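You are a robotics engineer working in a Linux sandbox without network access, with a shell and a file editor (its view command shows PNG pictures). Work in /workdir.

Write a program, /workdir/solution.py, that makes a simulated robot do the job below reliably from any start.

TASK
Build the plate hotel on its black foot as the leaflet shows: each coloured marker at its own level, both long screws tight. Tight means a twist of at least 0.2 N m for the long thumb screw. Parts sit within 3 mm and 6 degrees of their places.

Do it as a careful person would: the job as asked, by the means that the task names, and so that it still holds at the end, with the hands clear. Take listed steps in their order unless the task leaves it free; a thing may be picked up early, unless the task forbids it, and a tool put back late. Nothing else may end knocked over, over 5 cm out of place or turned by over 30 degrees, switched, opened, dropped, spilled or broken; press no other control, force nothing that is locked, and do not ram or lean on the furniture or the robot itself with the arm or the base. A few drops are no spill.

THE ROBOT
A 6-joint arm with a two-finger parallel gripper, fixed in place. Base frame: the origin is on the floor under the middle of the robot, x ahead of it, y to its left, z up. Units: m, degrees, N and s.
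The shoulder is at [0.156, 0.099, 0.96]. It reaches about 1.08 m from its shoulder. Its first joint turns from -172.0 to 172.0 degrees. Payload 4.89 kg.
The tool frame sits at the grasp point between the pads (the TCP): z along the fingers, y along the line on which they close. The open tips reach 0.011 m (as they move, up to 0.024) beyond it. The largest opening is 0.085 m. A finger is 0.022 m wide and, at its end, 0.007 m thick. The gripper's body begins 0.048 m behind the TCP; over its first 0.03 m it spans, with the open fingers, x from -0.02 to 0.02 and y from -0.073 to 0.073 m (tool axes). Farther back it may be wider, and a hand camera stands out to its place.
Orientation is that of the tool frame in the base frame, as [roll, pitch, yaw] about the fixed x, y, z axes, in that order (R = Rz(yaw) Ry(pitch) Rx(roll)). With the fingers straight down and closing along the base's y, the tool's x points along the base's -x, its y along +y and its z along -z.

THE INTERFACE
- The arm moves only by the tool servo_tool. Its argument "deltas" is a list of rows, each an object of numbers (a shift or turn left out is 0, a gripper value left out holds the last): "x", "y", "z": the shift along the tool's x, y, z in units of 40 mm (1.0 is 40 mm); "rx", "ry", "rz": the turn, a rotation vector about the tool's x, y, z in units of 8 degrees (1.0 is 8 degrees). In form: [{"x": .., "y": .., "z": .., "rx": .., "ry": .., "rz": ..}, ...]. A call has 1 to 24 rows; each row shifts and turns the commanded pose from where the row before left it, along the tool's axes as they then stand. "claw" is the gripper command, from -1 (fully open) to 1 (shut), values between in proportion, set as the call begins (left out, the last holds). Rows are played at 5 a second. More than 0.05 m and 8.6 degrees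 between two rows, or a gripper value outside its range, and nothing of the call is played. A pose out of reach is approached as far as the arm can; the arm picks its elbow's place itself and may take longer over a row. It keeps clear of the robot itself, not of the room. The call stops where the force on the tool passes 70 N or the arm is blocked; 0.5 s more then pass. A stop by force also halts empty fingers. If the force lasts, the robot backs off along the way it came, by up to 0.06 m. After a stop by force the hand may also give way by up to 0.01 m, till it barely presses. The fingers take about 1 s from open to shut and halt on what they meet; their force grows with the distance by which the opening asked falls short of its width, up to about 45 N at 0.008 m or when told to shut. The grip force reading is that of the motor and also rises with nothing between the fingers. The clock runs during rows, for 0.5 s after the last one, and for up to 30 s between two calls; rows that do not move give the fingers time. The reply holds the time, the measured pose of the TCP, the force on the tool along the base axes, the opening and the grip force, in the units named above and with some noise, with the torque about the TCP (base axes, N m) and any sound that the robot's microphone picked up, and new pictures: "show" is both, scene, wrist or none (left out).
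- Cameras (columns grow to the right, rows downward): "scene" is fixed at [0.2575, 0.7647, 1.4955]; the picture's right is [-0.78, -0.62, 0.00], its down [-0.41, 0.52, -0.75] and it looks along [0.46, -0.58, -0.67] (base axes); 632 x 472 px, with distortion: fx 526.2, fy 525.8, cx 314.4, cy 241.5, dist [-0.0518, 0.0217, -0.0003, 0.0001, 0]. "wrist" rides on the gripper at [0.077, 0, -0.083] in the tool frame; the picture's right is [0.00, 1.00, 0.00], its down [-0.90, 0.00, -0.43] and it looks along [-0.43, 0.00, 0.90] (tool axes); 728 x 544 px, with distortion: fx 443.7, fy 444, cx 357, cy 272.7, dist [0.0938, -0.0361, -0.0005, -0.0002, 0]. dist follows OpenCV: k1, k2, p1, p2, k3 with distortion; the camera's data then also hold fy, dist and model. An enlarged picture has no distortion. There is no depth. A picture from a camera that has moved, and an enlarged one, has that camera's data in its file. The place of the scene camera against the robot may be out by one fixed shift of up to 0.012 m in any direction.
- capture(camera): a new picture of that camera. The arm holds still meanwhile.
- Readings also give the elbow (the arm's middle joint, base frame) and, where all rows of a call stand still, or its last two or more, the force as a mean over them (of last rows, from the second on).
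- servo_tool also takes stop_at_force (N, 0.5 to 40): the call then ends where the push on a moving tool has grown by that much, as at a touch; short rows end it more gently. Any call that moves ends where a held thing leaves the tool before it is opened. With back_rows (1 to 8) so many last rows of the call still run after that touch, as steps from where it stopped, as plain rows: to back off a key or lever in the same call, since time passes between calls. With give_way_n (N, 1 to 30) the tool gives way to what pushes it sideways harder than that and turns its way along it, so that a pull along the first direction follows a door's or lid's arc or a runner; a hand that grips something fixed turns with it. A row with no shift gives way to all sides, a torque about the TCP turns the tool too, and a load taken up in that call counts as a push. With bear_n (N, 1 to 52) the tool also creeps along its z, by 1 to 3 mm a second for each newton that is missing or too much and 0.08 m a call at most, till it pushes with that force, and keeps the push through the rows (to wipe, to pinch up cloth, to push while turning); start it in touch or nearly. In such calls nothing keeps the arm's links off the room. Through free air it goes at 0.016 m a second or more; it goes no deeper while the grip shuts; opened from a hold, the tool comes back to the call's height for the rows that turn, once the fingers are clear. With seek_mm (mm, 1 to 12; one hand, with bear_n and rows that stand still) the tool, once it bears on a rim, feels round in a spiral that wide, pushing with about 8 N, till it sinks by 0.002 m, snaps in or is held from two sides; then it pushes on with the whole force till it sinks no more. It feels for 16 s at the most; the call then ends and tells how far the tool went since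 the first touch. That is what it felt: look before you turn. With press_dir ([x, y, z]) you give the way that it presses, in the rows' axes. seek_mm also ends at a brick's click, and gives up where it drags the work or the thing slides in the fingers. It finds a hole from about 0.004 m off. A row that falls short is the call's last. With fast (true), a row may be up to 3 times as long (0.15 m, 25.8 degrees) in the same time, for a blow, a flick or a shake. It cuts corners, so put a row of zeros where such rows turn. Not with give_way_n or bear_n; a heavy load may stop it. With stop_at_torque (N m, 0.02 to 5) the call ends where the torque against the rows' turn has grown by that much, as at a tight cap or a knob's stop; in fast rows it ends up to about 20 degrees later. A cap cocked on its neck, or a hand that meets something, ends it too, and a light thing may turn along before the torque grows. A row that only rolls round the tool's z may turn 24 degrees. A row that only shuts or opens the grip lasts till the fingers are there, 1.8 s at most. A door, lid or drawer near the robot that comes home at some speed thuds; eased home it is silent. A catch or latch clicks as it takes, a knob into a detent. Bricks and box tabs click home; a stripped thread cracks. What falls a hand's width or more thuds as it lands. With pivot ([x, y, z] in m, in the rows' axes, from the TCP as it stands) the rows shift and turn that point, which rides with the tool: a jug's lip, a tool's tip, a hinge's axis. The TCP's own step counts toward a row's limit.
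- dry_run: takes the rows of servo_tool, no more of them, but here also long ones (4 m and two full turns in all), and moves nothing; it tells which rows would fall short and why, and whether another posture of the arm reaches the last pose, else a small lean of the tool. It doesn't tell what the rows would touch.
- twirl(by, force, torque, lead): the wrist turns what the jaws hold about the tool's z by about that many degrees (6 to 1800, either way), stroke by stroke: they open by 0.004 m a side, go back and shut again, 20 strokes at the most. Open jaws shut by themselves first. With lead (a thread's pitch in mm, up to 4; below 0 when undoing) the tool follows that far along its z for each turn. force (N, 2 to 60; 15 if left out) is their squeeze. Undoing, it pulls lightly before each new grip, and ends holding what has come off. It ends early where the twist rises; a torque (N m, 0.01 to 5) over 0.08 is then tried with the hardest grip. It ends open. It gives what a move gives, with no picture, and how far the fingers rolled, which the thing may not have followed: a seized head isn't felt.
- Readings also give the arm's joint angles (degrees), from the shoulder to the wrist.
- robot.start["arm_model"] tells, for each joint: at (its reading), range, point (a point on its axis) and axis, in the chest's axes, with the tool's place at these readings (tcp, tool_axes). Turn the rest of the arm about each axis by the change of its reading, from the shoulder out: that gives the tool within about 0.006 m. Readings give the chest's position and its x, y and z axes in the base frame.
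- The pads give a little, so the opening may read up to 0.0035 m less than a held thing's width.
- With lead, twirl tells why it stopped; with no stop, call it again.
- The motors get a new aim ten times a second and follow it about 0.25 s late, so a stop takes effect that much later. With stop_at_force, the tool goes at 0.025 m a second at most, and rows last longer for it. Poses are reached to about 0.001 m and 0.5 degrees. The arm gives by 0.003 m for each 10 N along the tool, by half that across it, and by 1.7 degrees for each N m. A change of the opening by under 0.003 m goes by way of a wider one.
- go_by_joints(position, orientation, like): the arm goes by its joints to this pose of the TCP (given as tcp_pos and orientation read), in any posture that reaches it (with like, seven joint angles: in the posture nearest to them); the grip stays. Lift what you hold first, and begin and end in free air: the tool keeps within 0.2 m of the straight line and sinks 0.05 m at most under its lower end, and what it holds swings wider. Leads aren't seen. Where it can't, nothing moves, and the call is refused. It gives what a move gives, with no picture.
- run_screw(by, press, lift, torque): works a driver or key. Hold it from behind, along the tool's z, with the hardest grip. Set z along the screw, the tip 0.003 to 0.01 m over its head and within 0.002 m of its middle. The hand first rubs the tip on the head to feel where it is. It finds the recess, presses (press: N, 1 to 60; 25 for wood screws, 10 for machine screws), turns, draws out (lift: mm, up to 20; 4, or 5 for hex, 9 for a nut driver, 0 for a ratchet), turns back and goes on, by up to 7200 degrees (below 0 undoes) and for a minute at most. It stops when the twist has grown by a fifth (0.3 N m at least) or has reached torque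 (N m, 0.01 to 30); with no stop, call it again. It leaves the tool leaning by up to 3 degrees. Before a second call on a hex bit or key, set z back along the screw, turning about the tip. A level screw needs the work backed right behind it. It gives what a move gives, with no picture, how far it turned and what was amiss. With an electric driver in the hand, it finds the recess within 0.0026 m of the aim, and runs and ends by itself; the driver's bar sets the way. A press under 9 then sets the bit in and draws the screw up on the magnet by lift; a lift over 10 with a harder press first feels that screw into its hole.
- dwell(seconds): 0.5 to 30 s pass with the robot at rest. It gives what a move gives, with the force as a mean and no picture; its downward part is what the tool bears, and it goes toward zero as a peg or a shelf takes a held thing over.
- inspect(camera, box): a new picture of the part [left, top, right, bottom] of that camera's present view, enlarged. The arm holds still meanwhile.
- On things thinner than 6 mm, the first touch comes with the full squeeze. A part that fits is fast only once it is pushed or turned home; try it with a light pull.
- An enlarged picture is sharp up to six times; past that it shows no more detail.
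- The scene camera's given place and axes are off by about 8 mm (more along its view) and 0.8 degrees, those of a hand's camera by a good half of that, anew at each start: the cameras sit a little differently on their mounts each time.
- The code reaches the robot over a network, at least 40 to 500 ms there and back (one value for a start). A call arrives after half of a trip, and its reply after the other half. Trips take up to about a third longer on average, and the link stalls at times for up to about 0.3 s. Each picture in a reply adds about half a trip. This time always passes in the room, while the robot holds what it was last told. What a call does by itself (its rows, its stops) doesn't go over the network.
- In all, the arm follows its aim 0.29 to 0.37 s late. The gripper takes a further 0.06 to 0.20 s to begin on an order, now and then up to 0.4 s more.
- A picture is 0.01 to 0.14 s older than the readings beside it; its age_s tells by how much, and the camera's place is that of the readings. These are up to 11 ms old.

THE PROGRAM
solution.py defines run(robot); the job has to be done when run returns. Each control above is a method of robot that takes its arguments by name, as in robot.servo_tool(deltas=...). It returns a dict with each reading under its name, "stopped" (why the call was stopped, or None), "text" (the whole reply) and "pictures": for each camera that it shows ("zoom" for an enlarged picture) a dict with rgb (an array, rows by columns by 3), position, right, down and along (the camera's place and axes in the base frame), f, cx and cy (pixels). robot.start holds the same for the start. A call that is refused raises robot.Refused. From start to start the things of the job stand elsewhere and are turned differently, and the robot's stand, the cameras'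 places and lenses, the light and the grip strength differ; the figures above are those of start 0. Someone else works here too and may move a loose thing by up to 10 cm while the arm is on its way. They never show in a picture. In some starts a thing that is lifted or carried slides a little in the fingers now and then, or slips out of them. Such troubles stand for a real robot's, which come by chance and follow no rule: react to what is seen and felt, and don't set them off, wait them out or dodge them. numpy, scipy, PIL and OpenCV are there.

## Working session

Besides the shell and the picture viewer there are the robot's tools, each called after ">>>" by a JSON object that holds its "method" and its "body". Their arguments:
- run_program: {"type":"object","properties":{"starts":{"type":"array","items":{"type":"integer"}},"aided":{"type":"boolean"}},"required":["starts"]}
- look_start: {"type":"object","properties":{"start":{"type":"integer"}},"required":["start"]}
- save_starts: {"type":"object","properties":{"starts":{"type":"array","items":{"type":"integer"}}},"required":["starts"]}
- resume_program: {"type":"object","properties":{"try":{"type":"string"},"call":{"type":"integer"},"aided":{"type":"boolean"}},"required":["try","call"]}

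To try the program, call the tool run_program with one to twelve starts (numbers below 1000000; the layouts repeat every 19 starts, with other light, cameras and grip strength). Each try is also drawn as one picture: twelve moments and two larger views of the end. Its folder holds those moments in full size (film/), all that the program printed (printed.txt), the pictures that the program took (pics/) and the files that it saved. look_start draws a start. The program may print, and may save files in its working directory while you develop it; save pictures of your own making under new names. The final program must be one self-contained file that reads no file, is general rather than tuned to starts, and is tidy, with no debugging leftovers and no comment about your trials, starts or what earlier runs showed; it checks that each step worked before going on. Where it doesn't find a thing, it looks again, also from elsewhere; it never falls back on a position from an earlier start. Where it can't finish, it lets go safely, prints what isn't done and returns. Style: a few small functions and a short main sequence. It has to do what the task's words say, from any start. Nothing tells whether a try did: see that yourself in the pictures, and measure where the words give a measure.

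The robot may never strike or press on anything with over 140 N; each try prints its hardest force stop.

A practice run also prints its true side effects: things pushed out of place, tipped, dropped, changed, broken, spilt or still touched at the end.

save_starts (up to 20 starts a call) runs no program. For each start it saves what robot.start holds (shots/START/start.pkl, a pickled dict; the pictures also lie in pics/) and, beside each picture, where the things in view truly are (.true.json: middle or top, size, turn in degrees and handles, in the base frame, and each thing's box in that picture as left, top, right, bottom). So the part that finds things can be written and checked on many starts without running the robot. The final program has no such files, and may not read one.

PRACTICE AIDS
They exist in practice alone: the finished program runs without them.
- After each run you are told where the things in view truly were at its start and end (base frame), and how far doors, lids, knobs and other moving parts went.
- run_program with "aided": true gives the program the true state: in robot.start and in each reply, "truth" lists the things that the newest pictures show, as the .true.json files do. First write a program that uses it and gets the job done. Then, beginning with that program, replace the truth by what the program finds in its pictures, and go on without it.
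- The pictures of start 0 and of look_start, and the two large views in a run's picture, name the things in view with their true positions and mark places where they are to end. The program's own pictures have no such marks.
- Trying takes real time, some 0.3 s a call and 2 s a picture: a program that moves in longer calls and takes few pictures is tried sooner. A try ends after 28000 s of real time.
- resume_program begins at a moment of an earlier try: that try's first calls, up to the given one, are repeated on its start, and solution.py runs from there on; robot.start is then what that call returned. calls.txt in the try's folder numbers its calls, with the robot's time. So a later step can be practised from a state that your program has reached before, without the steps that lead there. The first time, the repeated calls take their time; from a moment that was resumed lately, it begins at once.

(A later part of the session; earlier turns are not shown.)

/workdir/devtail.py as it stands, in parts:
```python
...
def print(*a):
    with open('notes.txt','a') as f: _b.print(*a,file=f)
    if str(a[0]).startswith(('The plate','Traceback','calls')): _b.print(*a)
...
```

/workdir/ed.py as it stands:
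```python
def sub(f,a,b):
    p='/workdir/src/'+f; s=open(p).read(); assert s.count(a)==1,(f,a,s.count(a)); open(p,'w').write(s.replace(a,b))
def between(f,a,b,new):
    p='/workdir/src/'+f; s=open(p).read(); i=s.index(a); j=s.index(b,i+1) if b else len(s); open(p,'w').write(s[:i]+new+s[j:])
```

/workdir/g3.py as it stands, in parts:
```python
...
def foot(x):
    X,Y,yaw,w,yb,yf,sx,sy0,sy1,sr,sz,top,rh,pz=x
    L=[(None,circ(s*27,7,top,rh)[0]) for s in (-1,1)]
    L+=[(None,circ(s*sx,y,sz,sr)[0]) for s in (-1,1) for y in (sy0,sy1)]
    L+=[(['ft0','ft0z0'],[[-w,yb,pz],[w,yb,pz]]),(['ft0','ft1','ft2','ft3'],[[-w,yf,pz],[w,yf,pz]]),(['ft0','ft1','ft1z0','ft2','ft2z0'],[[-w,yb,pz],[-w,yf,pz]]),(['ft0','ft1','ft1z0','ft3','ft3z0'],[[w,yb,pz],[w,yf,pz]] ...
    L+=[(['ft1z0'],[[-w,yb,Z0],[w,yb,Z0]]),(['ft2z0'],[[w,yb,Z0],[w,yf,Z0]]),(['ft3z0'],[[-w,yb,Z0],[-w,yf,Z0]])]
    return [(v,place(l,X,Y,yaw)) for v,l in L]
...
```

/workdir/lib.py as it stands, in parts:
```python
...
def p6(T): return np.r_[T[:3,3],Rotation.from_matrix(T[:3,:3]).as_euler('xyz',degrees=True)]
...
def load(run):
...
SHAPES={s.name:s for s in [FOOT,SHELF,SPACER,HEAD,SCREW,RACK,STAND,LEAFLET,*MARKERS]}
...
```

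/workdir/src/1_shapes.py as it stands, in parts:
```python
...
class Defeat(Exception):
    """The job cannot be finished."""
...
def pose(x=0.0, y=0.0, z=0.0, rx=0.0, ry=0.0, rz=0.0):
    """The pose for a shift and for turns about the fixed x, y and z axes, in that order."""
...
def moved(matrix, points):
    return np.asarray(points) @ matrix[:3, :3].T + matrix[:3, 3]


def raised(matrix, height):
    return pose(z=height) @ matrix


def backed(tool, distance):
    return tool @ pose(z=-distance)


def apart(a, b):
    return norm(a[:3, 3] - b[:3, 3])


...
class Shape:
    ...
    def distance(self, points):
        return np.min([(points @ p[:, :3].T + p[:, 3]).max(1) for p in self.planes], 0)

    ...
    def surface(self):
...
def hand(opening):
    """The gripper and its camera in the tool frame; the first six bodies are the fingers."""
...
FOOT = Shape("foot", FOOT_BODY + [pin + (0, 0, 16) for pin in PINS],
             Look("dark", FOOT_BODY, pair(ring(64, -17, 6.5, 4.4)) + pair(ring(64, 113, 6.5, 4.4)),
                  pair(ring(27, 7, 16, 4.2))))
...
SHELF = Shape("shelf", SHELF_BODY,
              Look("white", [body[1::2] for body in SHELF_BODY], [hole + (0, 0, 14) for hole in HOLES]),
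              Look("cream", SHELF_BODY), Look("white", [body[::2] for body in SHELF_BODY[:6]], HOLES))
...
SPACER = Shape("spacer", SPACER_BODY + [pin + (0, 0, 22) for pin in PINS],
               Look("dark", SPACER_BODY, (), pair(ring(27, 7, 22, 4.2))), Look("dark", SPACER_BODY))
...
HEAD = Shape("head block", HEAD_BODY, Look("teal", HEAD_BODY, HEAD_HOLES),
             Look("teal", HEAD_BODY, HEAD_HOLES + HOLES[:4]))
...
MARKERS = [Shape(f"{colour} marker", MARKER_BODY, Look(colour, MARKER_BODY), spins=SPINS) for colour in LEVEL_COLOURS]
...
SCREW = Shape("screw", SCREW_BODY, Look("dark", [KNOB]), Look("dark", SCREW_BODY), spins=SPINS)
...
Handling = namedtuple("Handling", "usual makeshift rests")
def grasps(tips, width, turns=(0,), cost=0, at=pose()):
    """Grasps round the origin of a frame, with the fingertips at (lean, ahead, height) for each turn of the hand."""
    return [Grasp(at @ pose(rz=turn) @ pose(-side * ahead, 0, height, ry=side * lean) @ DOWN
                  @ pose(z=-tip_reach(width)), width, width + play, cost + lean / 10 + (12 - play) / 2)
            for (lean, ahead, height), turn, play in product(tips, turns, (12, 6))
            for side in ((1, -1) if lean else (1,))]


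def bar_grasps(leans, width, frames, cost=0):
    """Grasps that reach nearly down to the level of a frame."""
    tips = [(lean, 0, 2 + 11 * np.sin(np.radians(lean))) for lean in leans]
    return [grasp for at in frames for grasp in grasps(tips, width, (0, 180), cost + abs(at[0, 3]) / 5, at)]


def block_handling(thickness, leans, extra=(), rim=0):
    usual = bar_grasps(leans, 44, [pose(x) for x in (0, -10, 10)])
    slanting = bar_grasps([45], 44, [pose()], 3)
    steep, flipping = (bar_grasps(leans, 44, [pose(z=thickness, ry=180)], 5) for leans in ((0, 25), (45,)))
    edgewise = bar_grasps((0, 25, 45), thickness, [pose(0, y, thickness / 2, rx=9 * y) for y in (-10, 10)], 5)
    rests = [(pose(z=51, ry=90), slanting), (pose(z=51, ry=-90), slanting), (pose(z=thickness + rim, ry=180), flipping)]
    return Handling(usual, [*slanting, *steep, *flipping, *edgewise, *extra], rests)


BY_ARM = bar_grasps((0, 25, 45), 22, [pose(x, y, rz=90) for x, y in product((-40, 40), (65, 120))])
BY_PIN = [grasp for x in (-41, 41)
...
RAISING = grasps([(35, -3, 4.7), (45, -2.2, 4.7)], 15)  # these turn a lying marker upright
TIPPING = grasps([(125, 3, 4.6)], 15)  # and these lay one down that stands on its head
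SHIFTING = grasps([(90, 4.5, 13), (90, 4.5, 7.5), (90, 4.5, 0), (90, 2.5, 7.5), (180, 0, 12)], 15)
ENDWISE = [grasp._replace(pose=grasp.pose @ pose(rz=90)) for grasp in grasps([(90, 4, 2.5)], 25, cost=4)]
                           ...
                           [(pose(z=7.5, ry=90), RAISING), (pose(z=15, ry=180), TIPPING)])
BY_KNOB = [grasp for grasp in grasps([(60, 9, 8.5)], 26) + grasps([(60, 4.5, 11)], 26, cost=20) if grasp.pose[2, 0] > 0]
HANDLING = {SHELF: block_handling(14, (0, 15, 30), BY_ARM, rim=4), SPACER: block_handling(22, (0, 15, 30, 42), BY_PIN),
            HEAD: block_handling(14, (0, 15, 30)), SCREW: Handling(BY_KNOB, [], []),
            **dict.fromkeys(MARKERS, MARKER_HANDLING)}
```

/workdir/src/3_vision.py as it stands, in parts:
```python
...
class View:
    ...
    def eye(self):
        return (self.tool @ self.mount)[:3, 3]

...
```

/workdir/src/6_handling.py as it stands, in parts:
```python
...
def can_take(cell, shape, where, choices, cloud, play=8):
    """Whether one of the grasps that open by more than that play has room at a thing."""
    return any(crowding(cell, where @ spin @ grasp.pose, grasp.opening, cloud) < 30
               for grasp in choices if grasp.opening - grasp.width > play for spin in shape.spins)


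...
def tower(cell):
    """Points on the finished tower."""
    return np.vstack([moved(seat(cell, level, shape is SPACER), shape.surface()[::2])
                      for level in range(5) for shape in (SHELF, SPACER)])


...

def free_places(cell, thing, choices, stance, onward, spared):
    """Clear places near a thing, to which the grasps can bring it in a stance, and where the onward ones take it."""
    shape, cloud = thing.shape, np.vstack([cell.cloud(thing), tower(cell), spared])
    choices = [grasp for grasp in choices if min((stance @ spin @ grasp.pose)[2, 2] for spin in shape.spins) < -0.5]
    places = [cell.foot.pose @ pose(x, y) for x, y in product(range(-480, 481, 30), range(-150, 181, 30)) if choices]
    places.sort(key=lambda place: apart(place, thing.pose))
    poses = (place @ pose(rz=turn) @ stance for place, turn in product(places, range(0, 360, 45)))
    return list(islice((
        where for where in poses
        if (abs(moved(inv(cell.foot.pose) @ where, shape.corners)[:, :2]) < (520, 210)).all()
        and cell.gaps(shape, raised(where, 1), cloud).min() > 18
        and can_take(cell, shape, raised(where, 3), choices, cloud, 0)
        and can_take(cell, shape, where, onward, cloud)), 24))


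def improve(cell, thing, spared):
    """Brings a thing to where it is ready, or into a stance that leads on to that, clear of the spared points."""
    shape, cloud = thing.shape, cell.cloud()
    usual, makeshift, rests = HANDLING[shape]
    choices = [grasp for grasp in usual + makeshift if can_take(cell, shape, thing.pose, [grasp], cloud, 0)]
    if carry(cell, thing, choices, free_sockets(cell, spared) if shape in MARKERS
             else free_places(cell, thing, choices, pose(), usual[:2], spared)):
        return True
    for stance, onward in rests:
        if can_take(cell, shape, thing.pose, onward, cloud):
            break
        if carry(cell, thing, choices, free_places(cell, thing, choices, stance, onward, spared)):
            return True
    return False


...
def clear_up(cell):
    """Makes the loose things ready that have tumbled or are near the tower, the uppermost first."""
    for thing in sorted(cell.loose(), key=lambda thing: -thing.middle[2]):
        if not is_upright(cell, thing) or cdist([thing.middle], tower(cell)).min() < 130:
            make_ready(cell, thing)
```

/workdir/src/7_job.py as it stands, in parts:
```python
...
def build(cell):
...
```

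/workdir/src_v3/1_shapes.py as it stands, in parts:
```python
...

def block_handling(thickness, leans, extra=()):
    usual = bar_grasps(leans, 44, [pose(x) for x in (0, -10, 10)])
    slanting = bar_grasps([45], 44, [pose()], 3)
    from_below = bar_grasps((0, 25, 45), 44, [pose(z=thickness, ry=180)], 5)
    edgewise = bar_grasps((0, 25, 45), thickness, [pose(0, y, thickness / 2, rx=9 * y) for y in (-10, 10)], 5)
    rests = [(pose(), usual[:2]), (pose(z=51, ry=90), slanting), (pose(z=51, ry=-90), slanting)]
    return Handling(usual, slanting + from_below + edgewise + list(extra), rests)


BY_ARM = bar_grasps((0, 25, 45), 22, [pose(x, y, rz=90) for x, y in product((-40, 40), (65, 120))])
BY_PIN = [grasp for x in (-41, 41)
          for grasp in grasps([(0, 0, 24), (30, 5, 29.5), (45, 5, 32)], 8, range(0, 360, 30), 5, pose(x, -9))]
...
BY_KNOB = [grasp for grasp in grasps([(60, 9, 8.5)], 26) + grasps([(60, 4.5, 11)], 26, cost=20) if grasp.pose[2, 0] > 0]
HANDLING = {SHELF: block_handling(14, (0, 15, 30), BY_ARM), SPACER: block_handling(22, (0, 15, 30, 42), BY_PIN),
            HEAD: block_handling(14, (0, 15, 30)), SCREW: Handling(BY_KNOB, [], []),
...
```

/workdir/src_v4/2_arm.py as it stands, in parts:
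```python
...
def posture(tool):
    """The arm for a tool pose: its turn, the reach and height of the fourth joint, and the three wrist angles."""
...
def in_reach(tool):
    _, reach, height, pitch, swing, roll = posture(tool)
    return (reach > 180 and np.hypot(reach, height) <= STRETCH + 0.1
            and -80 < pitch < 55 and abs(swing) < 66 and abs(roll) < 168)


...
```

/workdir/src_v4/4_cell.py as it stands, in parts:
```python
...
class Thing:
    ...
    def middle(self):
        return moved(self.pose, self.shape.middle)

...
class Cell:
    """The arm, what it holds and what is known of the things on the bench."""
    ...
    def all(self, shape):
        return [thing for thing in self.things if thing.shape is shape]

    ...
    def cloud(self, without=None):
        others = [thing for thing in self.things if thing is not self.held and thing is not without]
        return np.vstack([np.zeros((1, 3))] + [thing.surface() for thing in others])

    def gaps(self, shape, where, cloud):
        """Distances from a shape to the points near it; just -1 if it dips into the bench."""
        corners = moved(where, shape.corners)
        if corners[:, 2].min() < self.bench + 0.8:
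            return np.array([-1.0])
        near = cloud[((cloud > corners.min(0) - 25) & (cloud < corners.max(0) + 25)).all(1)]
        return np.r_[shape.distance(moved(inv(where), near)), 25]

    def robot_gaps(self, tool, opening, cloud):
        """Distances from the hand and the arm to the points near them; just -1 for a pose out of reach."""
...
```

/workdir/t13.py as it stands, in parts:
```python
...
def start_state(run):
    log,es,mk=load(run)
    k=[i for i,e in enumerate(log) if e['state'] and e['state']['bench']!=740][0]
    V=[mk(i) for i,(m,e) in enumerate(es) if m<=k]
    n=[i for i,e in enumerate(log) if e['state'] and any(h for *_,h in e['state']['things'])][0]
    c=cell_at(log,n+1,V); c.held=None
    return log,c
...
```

View /workdir/v/head_240_444.png

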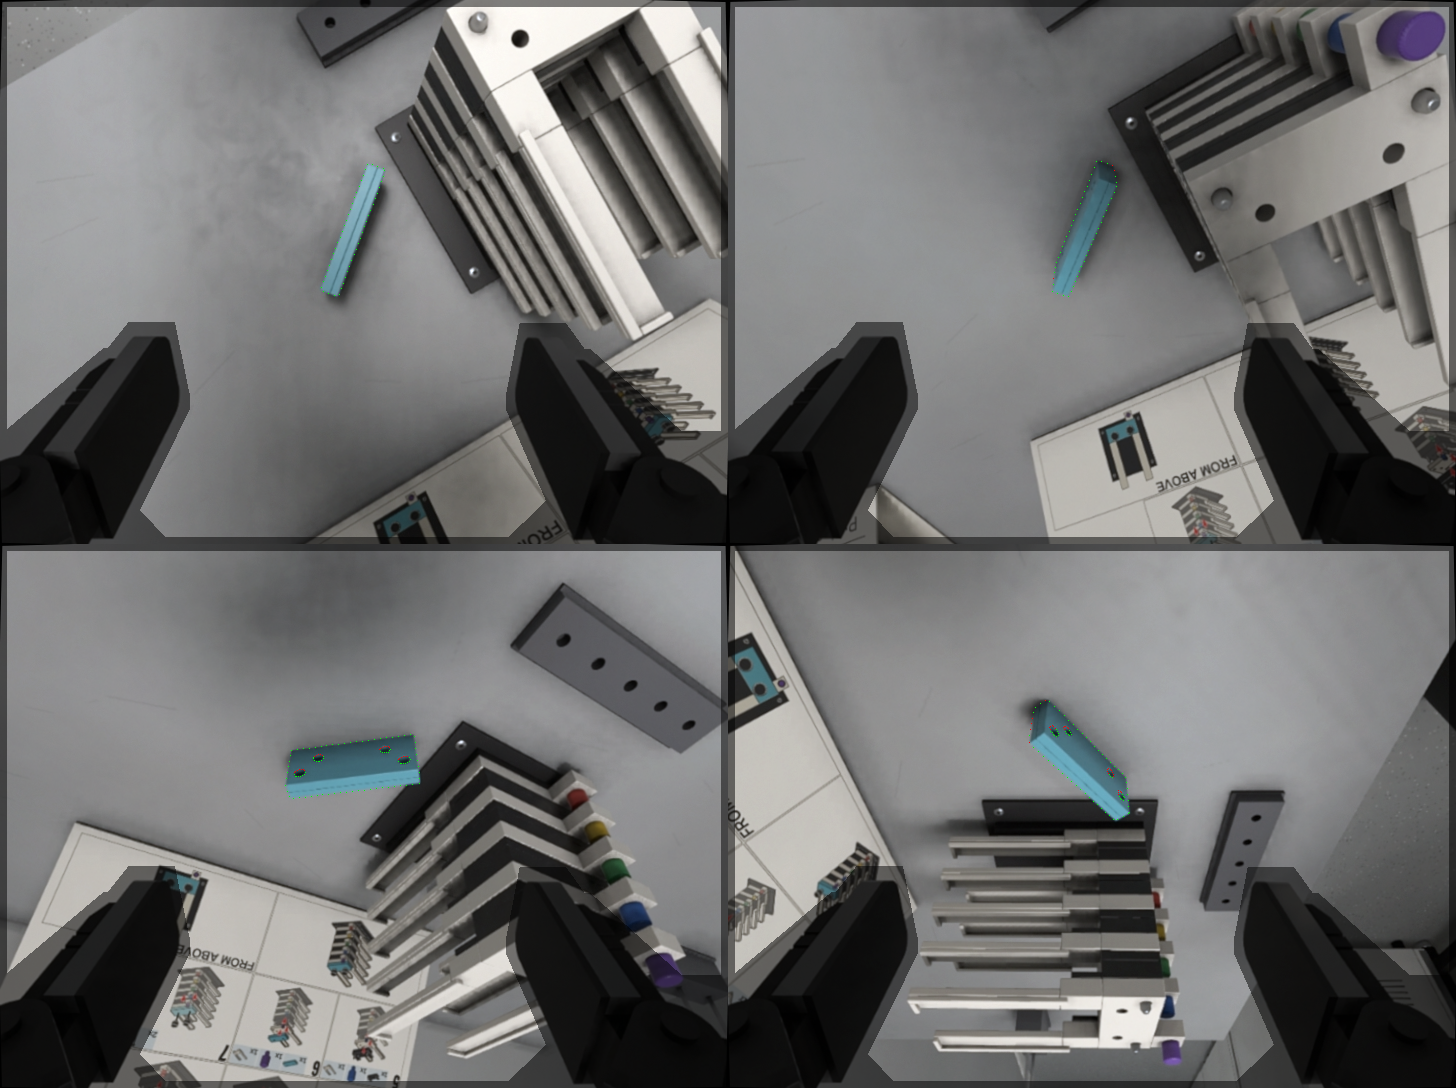

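```bash
cd /workdir && cat o1.txt | grep -E "^0|done|FAIL" | paste - - | tail -n +7; pkill -f t13.py; ls -d runs/0[12]*_start* | awk -F'start' '{print $2%19, $0}' | sort -n | awk '{a[$1]=$2} END{for(k in a) print k,a[k]}' | sort -n | tr '\n' ' '
cat > t22.py <<'E'
# states of the whole build for every layout -> states.pkl
import lib,warnings; warnings.simplefilter('ignore')
from lib import *
import t13
lib.get_bearings=lambda c:None; lib.tighten=lambda *a:True
def rec(*a): raise Defeat('recover')
lib.recover=rec; _fetch=lib.fetch; S=[]
def dump(c): return [(t.shape.name,t.pose.copy(),t.placed) for t in c.things]
def fetch(c,shape,goal):
    before=dump(c); t=_fetch(c,shape,goal); S.append((run,c.bench,before,c.things.index(t),goal)); return t
lib.fetch=fetch
for run in sys.argv[2:]:
    run=run.split('/')[-1]
    try: log,c=t13.start_state(run)
    except Exception as e: print(run,repr(e)); continue
    t0=time.time(); print(run,int(run.split('start')[1])%19,len(c.things),flush=True)
    try: build(c); print('   done',round(time.time()-t0),flush=True)
    except Defeat as e: print('   FAILED',e)
    pickle.dump(S,open(sys.argv[1],'wb'))
E
```

```text
023_start239 11 21	   done 19
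023_start240 12 21	   done 38
023_start242 14 21	
0 runs/023_start228 1 runs/023_start229 2 runs/020_start230 3 runs/023_start231 4 runs/022_start213 5 runs/016_start5 6 runs/023_start234 7 runs/017_start197 8 runs/015_start8 9 runs/023_start237 10 runs/023_start238 11 runs/023_start239 12 runs/023_start240 13 runs/020_start241 14 runs/023_start242 15 runs/023_start243 16 runs/023_start244 17 runs/023_start245 18 runs/019_start227 
```

```bash
cd /workdir && export OMP_NUM_THREADS=1 OPENBLAS_NUM_THREADS=1; (python3 t22.py s1.pkl 023_start228 023_start229 020_start230 023_start231 019_start213 023_start234 023_start237 023_start238 > o1.txt 2>&1 &  python3 t22.py s2.pkl 017_start197 023_start239 023_start240 020_start241 023_start242 023_start243 019_start225 023_start245 019_start227 019_start212 019_start209 > o2.txt 2>&1; wait); cat o1.txt o2.txt | grep -v "build screw" | cut -c1-130
```

```text
023_start228 0 21
    move spacer [939.2 157.3 739.5] tilt 0 -> [ 860.1 -219.9  739.5] tilt 0 lean 0 w 44 56 crowd 5.1 0.5s
    move blue marker [858.9  62.8 754.7] tilt 0 -> [648.1 115.9 755.4] tilt 0 lean 20 w 15 27 crowd 1.9 7.8s
    move red marker [573.4  -7.9 754.5] tilt 180 -> [ 650.1 -340.   747. ] tilt 90 lean 125 w 15 27 crowd 1.7 0.8s
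    move red marker [ 650.1 -340.   747. ] tilt 90 -> [648.1 -16.1 755.4] tilt 0 lean 45 w 15 27 crowd 3.7 1.9s
   done 41
023_start229 1 21
    move yellow marker [755.5  19.9 748.9] tilt 0 -> [698.2  65.8 755.2] tilt 0 lean 20 w 15 27 crowd 2.4 8.8s
    move blue marker [758.6  34.4 746.4] tilt 90 -> [ 910.3 -239.8  746.4] tilt 90 lean 90 w 15 27 crowd 1.8 1.4s
    move blue marker [ 910.3 -239.8  746.4] tilt 90 -> [698.3  -0.2 755.2] tilt 0 lean 45 w 15 27 crowd 1.7 1.0s
    build spacer cost 3.0 w 44 56 crowd 4.9
    move spacer [ 964.9 -299.9  738.9] tilt 0 -> [ 880.4 -299.9  738.9] tilt 0 lean 30 w 8 20 crowd 4.9 0.8s
   done 42
020_start230 2 21
    move spacer [890.3  50.  740.1] tilt 0 -> [869.7 130.1 740.1] tilt 0 lean 0 w 44 56 crowd 5.1 0.6s
    move red marker [ 654.7 -155.3  747.6] tilt 90 -> [ 660.1 -200.1  747.6] tilt 90 lean 90 w 15 27 crowd 1.8 1.3s
    move red marker [ 660.1 -200.1  747.6] tilt 90 -> [ 606.2 -117.5  755.8] tilt 0 lean 45 w 15 27 crowd 1.8 1.0s
   done 30
023_start231 3 21
    move purple marker [ 699.1 -102.   750.1] tilt 0 -> [648. -17. 756.] tilt 0 lean 20 w 15 27 crowd 2.2 6.5s
    move green marker [ 690.4 -124.8  755.1] tilt 180 -> [ 830.1 -349.9  755.1] tilt 180 lean 180 w 15 27 crowd 4.9 1.7s
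    move green marker [ 830.1 -349.9  755.1] tilt 180 -> [ 620.1 -470.   747.6] tilt 90 lean 125 w 15 27 crowd 7.4 1.9s
    move green marker [ 620.1 -470.   747.6] tilt 90 -> [648.  16. 756.] tilt 0 lean 35 w 15 27 crowd 1.6 2.2s
    move spacer [ 926.5 -449.4  740.1] tilt 0 -> [ 830.1 -469.9  740.1] tilt 0 lean 30 w 8 20 crowd 4.9 0.9s
   done 79
019_start213 4 21
    move spacer [962.4 -68.8 740. ] tilt 0 -> [ 920.1 -279.9  740. ] tilt 0 lean 0 w 44 56 crowd 5.1 0.7s
    move spacer [ 975.4 -416.7  740. ] tilt 0 -> [ 890.  -369.9  740. ] tilt 0 lean 30 w 8 20 crowd 4.9 0.9s
   done 27
023_start234 6 21
    move purple marker [566.2 -95.3 749.9] tilt 0 -> [ 498.4 -166.   755.8] tilt 0 lean 20 w 15 27 crowd 1.8 11.8s
    move yellow marker [584.2 -48.8 749. ] tilt 90 -> [ 498.3 -100.   755.8] tilt 0 lean 45 w 15 27 crowd 2.0 0.7s
   done 29
023_start237 9 21
    move spacer [927.5 -52.2 739.2] tilt 0 -> [ 919.9 -100.1  739.2] tilt 0 lean 0 w 44 56 crowd 6.2 0.9s
    move green marker [750.  -11.  754.5] tilt 0 -> [662.2  10.7 755.3] tilt 0 lean 20 w 15 27 crowd 2.0 11.3s
    move purple marker [734.2  38.6 748.8] tilt 37 -> [669.5 109.5 755.3] tilt 0 lean 35 w 15 27 crowd 6.4 4.3s
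    move red marker [710.3  23.  746.7] tilt 90 -> [ 619.9 -130.1  746.7] tilt 90 lean 90 w 15 27 crowd 1.9 1.2s
    move red marker [ 619.9 -130.1  746.7] tilt 90 -> [659.8 -22.2 755.3] tilt 0 lean 45 w 15 27 crowd 1.9 0.9s
    move blue marker [701.8 106.6 746.7] tilt 90 -> [ 619.9 -160.1  746.7] tilt 90 lean 90 w 15 27 crowd 3.6 0.9s
    move blue marker [ 619.9 -160.1  746.7] tilt 90 -> [667.1  76.6 755.3] tilt 0 lean 45 w 15 27 crowd 1.9 0.8s
   done 64
023_start238 10 21
    move spacer [805.9  -4.  738.6] tilt 0 -> [709.7 340.1 738.6] tilt 0 lean 0 w 44 56 crowd 5.1 0.6s
    move yellow marker [558.1  -3.3 748.6] tilt 0 -> [498.4 -17.  754.8] tilt 0 lean 20 w 15 27 crowd 1.7 11.9s
    move purple marker [573.2 -42.9 748.6] tilt 0 -> [498.4  16.  754.8] tilt 0 lean 20 w 15 27 crowd 1.7 9.6s
   done 45
017_start197 7 21
    move spacer [849.9  -2.3 738.7] tilt 0 -> [ 820.1 -499.9  739.3] tilt 0 lean 0 w 44 56 crowd 5.1 0.7s
    move blue marker [638.  -27.8 754.6] tilt 0 -> [548.4  16.  755.3] tilt 0 lean 20 w 15 27 crowd 2.2 8.6s
    move purple marker [602.3 -15.6 749.4] tilt 0 -> [548.4 -83.  755.3] tilt 0 lean 20 w 15 27 crowd 1.8 9.5s
    build spacer cost 3.0 w 44 56 crowd 5.0
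   done 44
023_start239 11 21
    move blue marker [632.6 -67.3 748.3] tilt 90 -> [548.  -67.  755.3] tilt 0 lean 45 w 15 21 crowd 11.4 1.0s
   done 17
023_start240 12 21
    move blue marker [606.5 -48.2 750. ] tilt 0 -> [ 548.1 -116.   756. ] tilt 0 lean 35 w 15 27 crowd 1.7 5.2s
   done 32
020_start241 13 21
    move spacer [992.  165.4 738.7] tilt 0 -> [940.3 189.9 738.7] tilt 0 lean 30 w 8 20 crowd 5.0 0.5s
   done 18
023_start242 14 21
    move spacer [792.4 119.4 739.3] tilt 0 -> [800.3 180.  739.3] tilt 0 lean 0 w 44 56 crowd 5.1 0.6s
    move yellow marker [555.9  43.9 749.3] tilt 0 -> [498.5  33.3 755.3] tilt 0 lean 20 w 15 27 crowd 1.8 10.9s
   done 34
023_start243 15 21
   done 23
019_start225 16 22
    move blue marker [553.3  54.7 748.9] tilt 0 -> [498.4  66.  754.8] tilt 0 lean 20 w 15 27 crowd 1.8 12.4s
   done 28
023_start245 17 21
    move green marker [629.4 -52.8 750. ] tilt 0 -> [548.1  66.  755.9] tilt 0 lean 20 w 15 27 crowd 1.8 12.0s
    move yellow marker [633.3  38.5 749.1] tilt 90 -> [ 760.2 -239.9  747.5] tilt 90 lean 90 w 15 27 crowd 7.4 0.5s
    move yellow marker [ 760.2 -239.9  747.5] tilt 90 -> [548.1  -0.  755.9] tilt 0 lean 45 w 15 27 crowd 3.1 1.1s
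    move red marker [591.2  20.8 747.5] tilt 90 -> [ 760.2 -269.9  747.5] tilt 90 lean 90 w 15 27 crowd 11.0 0.4s
    move red marker [ 760.2 -269.9  747.5] tilt 90 -> [548.2 -33.  755.9] tilt 0 lean 45 w 15 27 crowd 1.9 0.8s
   done 56
019_start227 18 21
   done 17
019_start212 3 21
    move purple marker [ 699.1 -102.   749.7] tilt 0 -> [648.  -17.  755.4] tilt 0 lean 20 w 15 27 crowd 2.1 7.6s
    move green marker [ 690.3 -125.   754.7] tilt 180 -> [ 830.  -350.   754.7] tilt 180 lean 180 w 15 27 crowd 5.2 1.6s
    move green marker [ 830.  -350.   754.7] tilt 180 -> [ 620.  -470.   747.2] tilt 90 lean 125 w 15 27 crowd 7.6 1.7s
    move green marker [ 620.  -470.   747.2] tilt 90 -> [648.   16.  755.4] tilt 0 lean 35 w 15 27 crowd 1.6 2.0s
    move spacer [ 925.6 -450.1  739.7] tilt 0 -> [ 830.  -470.   739.7] tilt 0 lean 30 w 8 20 crowd 4.9 0.9s
   done 79
019_start209 0 21
    move spacer [939.3 157.2 739.9] tilt 0 -> [ 860.3 -219.7  739.9] tilt 0 lean 0 w 44 56 crowd 5.1 0.6s
    move blue marker [859.1  63.2 755.3] tilt 0 -> [648.1 116.1 755.8] tilt 0 lean 20 w 15 27 crowd 1.9 9.1s
    move red marker [573.6  -8.  754.9] tilt 180 -> [ 650.5 -340.   747.4] tilt 90 lean 125 w 15 27 crowd 1.7 0.9s
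    move red marker [ 650.5 -340.   747.4] tilt 90 -> [648.2 -15.9 755.8] tilt 0 lean 45 w 15 27 crowd 3.9 2.2s
   done 46
```

```bash
cd /workdir && cat > t23.py <<'E'
# random drops at random build stages: can the planner get the part in?
import lib,warnings,io,contextlib; warnings.simplefilter('ignore')
from lib import *
import t13
S=pickle.load(open('s1.pkl','rb'))+pickle.load(open('s2.pkl','rb'))
def stances(shape):
    com={'shelf':(0,35,8.5),'spacer':(0,1,11.5)}.get(shape.name,shape.bodies[0].mean(0))
    if shape in MARKERS: return [pose(z=7.5,ry=90)]*4+[pose(z=15,ry=180)]
    if shape is SCREW: return [pose(z=12,ry=93.1)]
    H=ConvexHull(shape.corners); out=[]
    for eq in np.unique(H.equations.round(3),axis=0):
        n=eq[:3]/norm(eq[:3]); on=shape.corners[abs(shape.corners@eq[:3]+eq[3])<0.3]
        R=np.eye(4); R[:3,:3]=Rotation.align_vectors([(0,0,-1)],[n])[0].as_matrix()
        P=moved(R,on); c=moved(R,com)
        try: h=ConvexHull(P[:,:2])
        except Exception: continue
        if (h.equations[:,:2]@c[:2]+h.equations[:,2]).max()<-0.08*(c[2]-P[:,2].min()): out.append(raised(R,-P[:,2].min()))
    return out
def case(seed):
    rng=np.random.default_rng(seed)
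    while 1:
        run,bench,things,k,goal=S[rng.integers(len(S))]
        if things[k][0]!='screw' or rng.random()<0.0: break
    c=Cell(FakeRobot); c.bench=bench
    for nm,T,p in things: t=Thing(SHAPES[nm],T.copy()); t.placed=p; c.things.append(t)
    c.foot=c.all(FOOT)[0]; t=c.things[k]; cloud=c.cloud(t); st=stances(t.shape); st=st[rng.integers(len(st))]
    for _ in range(2000):
        a=rng.random(); xy=a*t.middle[:2]+(1-a)*goal[:2,3]+rng.normal(0,60 if t.shape in MARKERS else 45,2)
        w=pose(*xy,bench,rz=rng.uniform(0,360))@st; w=pose(*(xy-moved(w,t.shape.middle)[:2]))@w
        f=moved(inv(c.foot.pose)@w,t.shape.corners)
        if f[:,1].min()>-225 and c.gaps(t.shape,raised(w,1),cloud).min()>1.5 and FOOT.distance(f).min()>0: break
    t.pose=w
    return run,c,t,goal
if __name__=='__main__':
  for seed in eval(sys.argv[1]):
    run,c,t,goal=case(seed); w=t.pose.copy(); t0=time.time(); buf=io.StringIO(); ok='ok'
    with contextlib.redirect_stdout(buf):
        try:
            clear_up(c)
            # the dropped part itself has to go in
            keep=[x for x in c.all(t.shape) if x is not t and not x.placed]
            for x in keep: x.placed=True
            fetch(c,t.shape,goal)
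        except Trouble as e: ok='FAILED'
    n=buf.getvalue().count('move')
    print(seed,run[-3:],t.shape.name,'goal z %.0f'%(goal[2,3]-c.bench),p6(inv(c.foot.pose)@w).round(),'moves',n,ok,'makeshift' if 'build' in buf.getvalue() else '','%.0fs'%(time.time()-t0),flush=True)
    if len(sys.argv)>2: print(buf.getvalue())
E
export OMP_NUM_THREADS=1 OPENBLAS_NUM_THREADS=1; python3 -c "
from t23 import *
for s in (SHELF,SPACER,HEAD): print(s.name,[p6(x)[2:5].round().tolist() for x in stances(s)])"
(timeout 560 python3 t23.py 'range(0,100)' > o1.txt 2>&1 &  timeout 560 python3 t23.py 'range(100,200)' > o2.txt 2>&1; wait); cat o1.txt o2.txt | wc -l; cat o1.txt o2.txt | grep -E "FAILED|Trace|moves [4-9]"
```

```text
shelf [[51.0, 0.0, -90.0], [16.0, 178.0, 0.0], [0.0, 0.0, 0.0], [51.0, -0.0, 90.0]]
spacer [[51.0, 0.0, -90.0], [55.0, 180.0, -71.0], [22.0, 90.0, 0.0], [0.0, 0.0, 0.0], [37.0, -158.0, 0.0], [55.0, 180.0, 71.0], [51.0, -0.0, 90.0]]
head block [[51.0, 0.0, -90.0], [22.0, 90.0, 0.0], [0.0, 0.0, 0.0], [14.0, 180.0, 0.0], [22.0, -90.0, 0.0], [51.0, -0.0, 90.0]]
184
4 243 purple marker goal z 174 [ -34.  -86.   15.  180.    0. -136.] moves 0 FAILED  4s
29 212 shelf goal z 160 [-193.   13.   51.  137.  -90.    0.] moves 0 FAILED  1s
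36 238 yellow marker goal z 66 [-23. -85.   7.  24.  90.   0.] moves 1 FAILED  5s
41 242 blue marker goal z 138 [ -46. -156.   15.  180.    0. -144.] moves 0 FAILED  2s
42 229 spacer goal z 138 [ 334.  150.   55. -180.   71.  -44.] moves 0 FAILED  1s
43 239 blue marker goal z 138 [ 17. -74.   7.  59.  90.   0.] moves 0 FAILED  2s
48 230 green marker goal z 102 [ 20. -68.   8. -97.  90.   0.] moves 1 FAILED  4s
70 242 yellow marker goal z 66 [-10. -44.   7.   3.  90.   0.] moves 0 FAILED  1s
71 209 red marker goal z 30 [  26.  -89.    7. -163.   90.    0.] moves 0 FAILED  3s
74 231 purple marker goal z 174 [-45. -79.  15. 180.  -0.  95.] moves 0 FAILED  4s
79 230 shelf goal z 16 [79. 22. 51.  1. 90.  0.] moves 4 ok makeshift 26s
84 242 green marker goal z 102 [ 23. -85.   7. -32.  90.   0.] moves 0 FAILED  1s
94 228 head block goal z 174 [ 282.   93.   22.   90.    0. -151.] moves 0 FAILED  0s
102 197 green marker goal z 102 [-76. -54.   7. -88.  90.   0.] moves 1 FAILED  5s
128 243 spacer goal z 102 [-167.   50.   37. -158.   -0.  119.] moves 0 FAILED  1s
130 243 purple marker goal z 174 [-49. -84.   7.  -1.  90.   0.] moves 0 FAILED  2s
145 241 green marker goal z 102 [ 20. -48.   7. 172.  90.   0.] moves 0 FAILED  2s
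173 245 purple marker goal z 174 [ 92. -37.   8. 148.  90.   0.] moves 0 FAILED  2s
```

```bash
cd /workdir; cat o1.txt o2.txt | awk '{k=($3=="shelf"||$3=="spacer"||$3=="head")?$3:"marker"; n[k]++; if($0~/FAILED/)f[k]++; if($0~/makeshift/)m[k]++} END{for(k in n)print k,n[k],f[k],m[k]}'; cat > t24.py <<'E'
from t23 import *
for seed in eval(sys.argv[1]):
    run,c,t,goal=case(seed); sh=t.shape; cloud=c.cloud(); usual,makeshift,rests=HANDLING[sh]
    ch=[g for g in usual+makeshift if can_take(c,sh,t.pose,[g],cloud,0)]
    bestg=max((min(c.robot_gaps(backed(t.pose@s@g.pose,h),g.opening,cloud).min() for h in (0,18,45)),g.cost,g.opening) for g in usual+makeshift for s in sh.spins)
    near=sorted((round(cdist(o.surface(),t.surface()).min()),o.shape.name,o.placed) for o in c.things if o is not t)[:3]
    print(seed,run[-3:],sh.name,p6(t.pose).round(),'choices',[(g.cost,g.width,g.opening) for g in ch][:6],'best gap',np.round(bestg,1),near)
    if ch and sh not in MARKERS:
        print('    upright places',len(free_places(c,t,ch,pose(),usual[:2],np.zeros(3))),[(can_take(c,sh,t.pose,on,cloud),len(free_places(c,t,ch,st,on,np.zeros(3)))) for st,on in rests])
E
OMP_NUM_THREADS=1 python3 t24.py '[4,29,36,41,42,43,48,70,71,74,79,84,94,102,128,130,145,173]'
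```

```text
spacer 51 2 1
shelf 66 1 8
marker 58 13 
head 9 1 
4 243 purple marker [ 684. -116.  754.  180.    0.  134.] choices [] best gap [-1. 21. 21.] [(6, 'rack', False), (30, 'shelf', True), (37, 'red marker', True)]
29 212 shelf [783. 143. 791.  47. -90.   0.] choices [] best gap [-1.  15.5 28. ] [(76, 'foot', False), (99, 'shelf', True), (100, 'spacer', True)]
36 238 yellow marker [535. -27. 746. 114.  90.   0.] choices [] best gap [-1. 21. 21.] [(1, 'rack', False), (31, 'shelf', True), (40, 'red marker', True)]
41 242 blue marker [464.  46. 754. 180.   0. 126.] choices [] best gap [-0.5 15.5 21. ] [(4, 'rack', False), (72, 'purple marker', False), (101, 'shelf', True)]
42 229 spacer [ 971. -334.  794.  180.   71. -134.] choices [(np.float64(7.5), 44, 56), (np.float64(10.5), 44, 50), (np.float64(7.5), 44, 56), (np.float64(10.5), 44, 50)] best gap [ 6.   7.5 56. ] [(117, 'head block', False), (174, 'leaflet', False), (219, 'foot', False)]
    upright places 0 [(False, 0), (False, 0), (False, 0)]
43 239 blue marker [ 596. -117.  747.  149.   90.    0.] choices [] best gap [-1. 21. 21.] [(10, 'rack', False), (30, 'foot', False), (39, 'shelf', True)]
48 230 green marker [652. -70. 748.  -7.  90.   0.] choices [] best gap [-1. 21. 21.] [(13, 'rack', False), (18, 'foot', False), (30, 'shelf', True)]
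70 242 yellow marker [576.  10. 747.  93.  90.   0.] choices [] best gap [-1. 21. 21.] [(3, 'foot', False), (7, 'shelf', True), (17, 'red marker', True)]
71 209 red marker [681.  25. 747. -74.  90.   0.] choices [] best gap [-1. 21. 21.] [(3, 'rack', False), (20, 'yellow marker', False), (44, 'foot', False)]
74 231 purple marker [691.  -5. 755. 180.   0.   5.] choices [] best gap [ 0.7 15.5 21. ] [(13, 'rack', False), (24, 'shelf', True), (32, 'red marker', True)]
79 230 shelf [ 742. -129.  791.   91.   90.    0.] choices [(np.float64(3.0), 44, 56), (np.float64(6.0), 44, 50), (np.float64(5.0), 44, 56), (np.float64(8.0), 44, 50), (np.float64(7.5), 44, 56), (np.float64(10.5), 44, 50)] best gap [ 6.  3. 56.] [(2, 'spacer', False), (4, 'foot', False), (58, 'red marker', False)]
    upright places 0 [(True, 19), (True, 0), (True, 0)]
84 242 green marker [535. -23. 747.  58.  90.   0.] choices [] best gap [-1. 21. 21.] [(7, 'rack', False), (37, 'foot', False), (50, 'shelf', True)]
94 228 head block [ 863. -232.  761.   90.    0.  119.] choices [(np.float64(5.0), 14, 26), (np.float64(8.0), 14, 20), (np.float64(5.0), 14, 26), (np.float64(8.0), 14, 20), (np.float64(7.5), 14, 26), (np.float64(10.5), 14, 20)] best gap [ 6.  5. 26.] [(156, 'foot', False), (157, 'leaflet', False), (180, 'shelf', True)]
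    upright places 0 [(False, 0), (False, 0), (False, 0)]
102 197 green marker [616.  26. 747.   2.  90.   0.] choices [] best gap [-0.6 13.  37. ] [(5, 'foot', False), (21, 'shelf', True), (30, 'red marker', True)]
128 243 spacer [ 820.   17.  776. -158.    0.   29.] choices [(np.float64(5.0), 44, 56), (np.float64(8.0), 44, 50), (np.float64(5.0), 44, 56), (np.float64(8.0), 44, 50)] best gap [ 6.  5. 56.] [(39, 'foot', False), (63, 'shelf', True), (67, 'spacer', True)]
    upright places 0 [(False, 0), (False, 0), (False, 0)]
130 243 purple marker [ 686. -101.  746.   89.   90.    0.] choices [] best gap [ 0.5 16.  31. ] [(8, 'rack', False), (29, 'shelf', True), (38, 'red marker', True)]
145 241 green marker [772. -71. 746. -98.  90.   0.] choices [] best gap [-1. 21. 21.] [(7, 'foot', False), (20, 'shelf', True), (27, 'spacer', True)]
173 245 purple marker [ 633.  -92.  748. -122.   90.    0.] choices [] best gap [-1. 16. 31.] [(5, 'foot', False), (31, 'shelf', True), (36, 'spacer', True)]
```

```bash
cd /workdir && cat > t25.py <<'E'
from t23 import *
for seed in eval(sys.argv[1]):
    run,c,t,goal=case(seed); sh=t.shape; cloud=c.cloud(); usual,makeshift,rests=HANDLING[sh]
    print(seed,sh.name)
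    for g in usual+makeshift:
        T=t.pose@g.pose
        if g.opening-g.width>8 and T[2,2]<-0.45 and abs(T[2,1])<0.8 and abs(g.pose[0,3])<25:
            gaps=[c.robot_gaps(backed(T,h),g.opening,cloud).min() for h in (0,45)]
            print('  ',g.cost,g.width,'lean %.0f cam %.2f'%(np.degrees(np.arccos(-T[2,2])),T[2,0]),posture(T).round(),[in_reach(backed(T,h)) for h in (0,45)],np.round(gaps,1),'low %.0f'%(moved(T,hand(g.opening).corners)[:,2].min()-c.bench),
              'rests',[(round((s@g.pose)[2,2],1),round(moved(s@g.pose,hand(g.opening).corners)[:,2].min())) for s,_ in rests[:2]])
E
OMP_NUM_THREADS=1 python3 t25.py '[94,29,42,128]' | sed 's/np.float64//g;s/np\.//g' | cut -c1-200
```

```text
94 head block
   5.0 14 lean nan cam -0.00 [-25. 730.  60.   0.   0. 144.] [True_, True_] [ 6.  15.5] low 14 rests [((-0.0), -13), ((0.0), -65)]
   5.0 14 lean nan cam -0.00 [-25. 730.  60.  -0.  -0. -36.] [True_, True_] [ 6.  15.5] low 14 rests [((0.0), -65), ((-0.0), -13)]
   7.5 14 lean 25 cam 0.42 [-20. 660.   6. -19. -16. 141.] [True_, True_] [6.  9.1] low 14 rests [((0.4), -89), ((-0.4), -13)]
   7.5 14 lean 25 cam -0.42 [-29. 820.  76.  22.  13. 150.] [False_, False_] [-1. -1.] low 14 rests [((-0.4), 37), ((0.4), -117)]
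   7.5 14 lean 25 cam 0.42 [-29. 820.  76.  22.  13. -30.] [False_, False_] [-1. -1.] low 14 rests [((-0.4), -13), ((0.4), -89)]
   7.5 14 lean 25 cam -0.42 [-20. 660.   6. -19. -16. -39.] [True_, True_] [6.  9.1] low 14 rests [((0.4), -117), ((-0.4), 37)]
   9.5 14 lean 45 cam 0.71 [-16. 627. -68. -35. -30. 144.] [True_, True_] [-12.5 -12.2] low 14 rests [((0.7), -143), ((-0.7), 38)]
   9.5 14 lean 45 cam -0.71 [-31. 897.  55.  41.  21. 158.] [False_, False_] [-1. -1.] low 8 rests [((-0.7), 44), ((0.7), -143)]
   9.5 14 lean 45 cam 0.71 [-31. 897.  55.  41.  21. -22.] [False_, False_] [-1. -1.] low 14 rests [((-0.7), 38), ((0.7), -143)]
   9.5 14 lean 45 cam -0.71 [-16. 627. -68. -35. -30. -36.] [True_, True_] [-12.5 -12.2] low 8 rests [((0.7), -143), ((-0.7), 44)]
29 shelf
   3.0 44 lean 60 cam -0.87 [-17. 466. -99. -38.  51.  45.] [True_, True_] [ -1.  -10.2] low -2 rests [((0.5), -103), ((-0.5), -2)]
   3.0 44 lean 60 cam 0.87 [ -17.  466.  -99.  -38.   51. -135.] [True_, True_] [  6.  -10.2] low 43 rests [((0.5), -123), ((-0.5), 43)]
   5.0 44 lean 60 cam -0.87 [ -17.  466. -109.  -38.   51.   45.] [True_, True_] [ -1.  -10.2] low -12 rests [((0.5), -93), ((-0.5), -12)]
   5.0 44 lean 60 cam 0.87 [ -17.  466. -109.  -38.   51. -135.] [True_, True_] [  4.4 -10.2] low 33 rests [((0.5), -113), ((-0.5), 33)]
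   5.0 44 lean 60 cam -0.87 [-17. 466. -89. -38.  51.  45.] [True_, True_] [-2.1 -9.2] low 8 rests [((0.5), -113), ((-0.5), 8)]
   5.0 44 lean 60 cam 0.87 [ -17.  466.  -89.  -38.   51. -135.] [True_, True_] [ 2.2 -9.2] low 53 rests [((0.5), -133), ((-0.5), 53)]
   7.5 44 lean 45 cam -0.71 [-13. 483. -28. -27.  38.  50.] [True_, True_] [ 6.  -5.2] low 36 rests [((0.7), -141), ((-0.7), 36)]
   7.5 44 lean 45 cam 0.71 [ -13.  483.  -28.  -27.   38. -130.] [True_, True_] [ 6.  -5.2] low 45 rests [((0.7), -141), ((-0.7), 45)]
   9.5 44 lean 45 cam 0.71 [  9. 804.  80.  39. -25.  28.] [False_, False_] [-1. -1.] low 45 rests [((0.7), -141), ((-0.7), 45)]
   9.5 44 lean 45 cam -0.71 [   9.  804.   80.   39.  -25. -152.] [False_, False_] [-1. -1.] low 36 rests [((0.7), -141), ((-0.7), 36)]
   9.5 14 lean 45 cam -0.71 [ 13. 539. -30. -29. -36. -46.] [True_, True_] [-23.  -5.] low 38 rests [((0.7), -143), ((-0.7), 38)]
   9.5 14 lean 45 cam 0.71 [ 13. 539. -30. -29. -36. 134.] [True_, True_] [-18.9   2. ] low 44 rests [((0.7), -143), ((-0.7), 44)]
   9.5 14 lean 45 cam -0.71 [ -8. 767.  82.  39.  24. 154.] [True_, True_] [ -3.4 -16.9] low 38 rests [((0.7), -143), ((-0.7), 38)]
   9.5 14 lean 45 cam 0.71 [ -8. 767.  82.  39.  24. -26.] [True_, True_] [ 6.  -5.2] low 44 rests [((0.7), -143), ((-0.7), 44)]
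42 spacer
   7.5 44 lean 46 cam -0.71 [-39. 804.   5.  -5.  45.  82.] [True_, True_] [ 6.  17.8] low 34 rests [((-0.4), -14), ((0.4), -88)]
   7.5 44 lean 46 cam 0.71 [-39. 804.   5.  -5.  45. -98.] [True_, True_] [ 6.  17.8] low 44 rests [((-0.4), 36), ((0.4), -116)]
   9.5 44 lean 26 cam -0.43 [-34. 824.  60.  -5.  25.  79.] [False_, False_] [-1. -1.] low 49 rests [((-0.7), 36), ((0.7), -141)]
   9.5 44 lean 26 cam 0.43 [ -34.  824.   60.   -5.   25. -101.] [False_, False_] [-1. -1.] low 49 rests [((-0.7), 45), ((0.7), -141)]
   9.5 22 lean 48 cam 0.67 [-20. 752. -55. -39. -30. 175.] [False_, False_] [-1. -1.] low 37 rests [((-0.7), 44), ((0.7), -143)]
   9.5 22 lean 48 cam -0.67 [-20. 752. -55. -39. -30.  -5.] [True_, True_] [2.8 1.5] low 31 rests [((-0.7), 38), ((0.7), -143)]
   9.5 22 lean 48 cam 0.67 [ -27. 1097.   82.   48.   -1.  -25.] [False_, False_] [-1. -1.] low 37 rests [((-0.7), 44), ((0.7), -143)]
   9.5 22 lean 48 cam -0.67 [ -27. 1097.   82.   48.   -1.  155.] [False_, False_] [-1. -1.] low 31 rests [((-0.7), 38), ((0.7), -143)]
128 spacer
   5.0 44 lean 22 cam -0.00 [ -14.  700.   68.   16.   16. -135.] [True_, True_] [6.  6.7] low 7 rests [((0.0), -65), ((-0.0), -13)]
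   5.0 44 lean 22 cam 0.00 [-14. 700.  68.  16.  16.  45.] [True_, True_] [6.  6.7] low 7 rests [((0.0), -13), ((0.0), -65)]
   7.5 44 lean 33 cam 0.39 [ -20.  599.   20.   -1.   33. -137.] [True_, True_] [-0.2 -9. ] low 7 rests [((-0.4), -14), ((0.4), -88)]
   7.5 44 lean 33 cam -0.39 [  -9.  805.   77.   33.    1. -137.] [False_, False_] [-1. -1.] low 7 rests [((0.4), -116), ((-0.4), 36)]
   7.5 44 lean 33 cam 0.39 [ -9. 805.  77.  33.   1.  43.] [False_, False_] [-1. -1.] low 7 rests [((0.4), -88), ((-0.4), -14)]
   7.5 44 lean 33 cam -0.39 [-20. 599.  20.  -1.  33.  43.] [True_, True_] [-0.2 -9. ] low 7 rests [((-0.4), 36), ((0.4), -116)]
   9.5 44 lean 49 cam 0.65 [ -24.  533.  -54.  -18.   46. -145.] [True_, True_] [-12.7 -19.6] low 6 rests [((-0.7), 36), ((0.7), -141)]
   9.5 44 lean 49 cam -0.65 [  -5.  881.   52.   48.  -10. -141.] [False_, False_] [-1. -1.] low 3 rests [((0.7), -141), ((-0.7), 45)]
   9.5 44 lean 49 cam 0.65 [ -5. 881.  52.  48. -10.  39.] [False_, False_] [-1. -1.] low 6 rests [((0.7), -141), ((-0.7), 36)]
   9.5 44 lean 49 cam -0.65 [-24. 533. -54. -18.  46.  35.] [True_, True_] [-12.7 -19.6] low 3 rests [((-0.7), 45), ((0.7), -141)]
```

```bash
cd /workdir && python3 - <<'E'
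from ed import *
between('1_shapes.py','def block_handling(','BY_ARM =','''def block_handling(thickness, leans, extra=()):
    usual = bar_grasps(leans, 44, [pose(x) for x in (0, -10, 10)])
    slanting = bar_grasps([45], 44, [pose()], 3)
    underside = bar_grasps((0, 25, 45), 44, [pose(z=thickness, ry=180)], 5)
    edgewise = bar_grasps((0, 25, 45), thickness, [pose(0, y, thickness / 2, rx=9 * y) for y in (-10, 10)], 5)
    endwise = bar_grasps((0, 25), thickness, [pose(x, 8, thickness / 2, rx=90, rz=3 * x) for x in (-30, 30)], 5)
    rests = [(pose(z=51, ry=turn), slanting) for turn in (90, -90)]
    return Handling(usual, [*slanting, *underside, *edgewise, *endwise, *extra], rests)


''')
between('1_shapes.py','SHIFTING = ','BY_KNOB =','''SHIFTING = grasps([(90, 4.5, 13), (90, 4.5, 7.5), (90, 4.5, 0), (90, 2.5, 7.5), (90, 1, 7.5), (65, 1.2, 7.5),
                   (115, 1.2, 7.5), (180, 0, 12), (160, 0, 9)], 15) + grasps([(180, 0, -1.5), (160, 0, -5)], 8, cost=4)
ENDWISE = [grasp._replace(pose=grasp.pose @ pose(rz=90)) for grasp in grasps([(90, 4, 2.5), (90, 1, 2.5)], 25, cost=4)]
MARKER_HANDLING = Handling(grasps([(0, 0, 2.5), (20, 0, 6)], 15), RAISING + TIPPING + SHIFTING + ENDWISE,
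                           [(pose(z=7.5, ry=90), RAISING)])
''')
sub('1_shapes.py',', BY_ARM, rim=4)',', BY_ARM)')
between('6_handling.py','def free_places(','    places = [cell.foot','''def serving(shape, choices, stance):
    """Those of the grasps that can set a thing down in a stance."""
    return [grasp for grasp in choices if min((stance @ spin @ grasp.pose)[2, 2] for spin in shape.spins) < -0.5]


def free_places(cell, thing, choices, stance, onward, spared):
    """Clear places near a thing, to which the grasps can bring it in a stance, and where the onward ones take it."""
    shape, cloud = thing.shape, np.vstack([cell.cloud(thing), tower(cell), spared])
    choices, onward = serving(shape, choices, stance), serving(shape, onward, stance)
''')
sub('6_handling.py','''range(-150, 181, 30)) if choices]
    places.sort(key=lambda place: apart(place, thing.pose))
    poses = (place @ pose(rz=turn) @ stance for place, turn in product(places, range(0, 360, 45)))''','''range(-150, 181, 30))]
    places.sort(key=lambda place: apart(place, thing.pose))
    poses = (place @ pose(rz=turn) @ stance for place, turn in product(places, range(0, 360, 45)) if choices and onward)''')
sub('6_handling.py','''    for stance, onward in rests:
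''','''    as_it_is = pose(*-thing.pose[:2, 3], -moved(thing.pose, shape.corners)[:, 2].min()) @ thing.pose
    turning = [grasp for stance, _ in rests for grasp in serving(shape, makeshift, stance) if grasp not in SHIFTING]
    for stance, onward in rests + [(as_it_is, turning)]:
''')
E
grep -n "def improve" -A22 src/6_handling.py
```

```text
223:def improve(cell, thing, spared):
224-    """Brings a thing to where it is ready, or into a stance that leads on to that, clear of the spared points."""
225-    shape, cloud = thing.shape, cell.cloud()
226-    usual, makeshift, rests = HANDLING[shape]
227-    choices = [grasp for grasp in usual + makeshift if can_take(cell, shape, thing.pose, [grasp], cloud, 0)]
228-    if carry(cell, thing, choices, free_sockets(cell, spared) if shape in MARKERS
229-             else free_places(cell, thing, choices, pose(), usual[:2], spared)):
230-        return True
231-    as_it_is = pose(*-thing.pose[:2, 3], -moved(thing.pose, shape.corners)[:, 2].min()) @ thing.pose
232-    turning = [grasp for stance, _ in rests for grasp in serving(shape, makeshift, stance) if grasp not in SHIFTING]
233-    for stance, onward in rests + [(as_it_is, turning)]:
234-        if can_take(cell, shape, thing.pose, onward, cloud):
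235-            break
236-        if carry(cell, thing, choices, free_places(cell, thing, choices, stance, onward, spared)):
237-            return True
238-    return False
239-
240-
241-def make_ready(cell, thing):
242-    """Moves a thing, or what is in its way, until it is ready."""
243-    while not is_ready(cell, thing):
244-        gaps = {other: cdist(other.surface(), [thing.middle]).min() for other in cell.loose() if other.moves < 4}
245-        near = sorted((other for other in gaps if gaps[other] < 75), key=lambda other: (other is not thing, gaps[other]))
```

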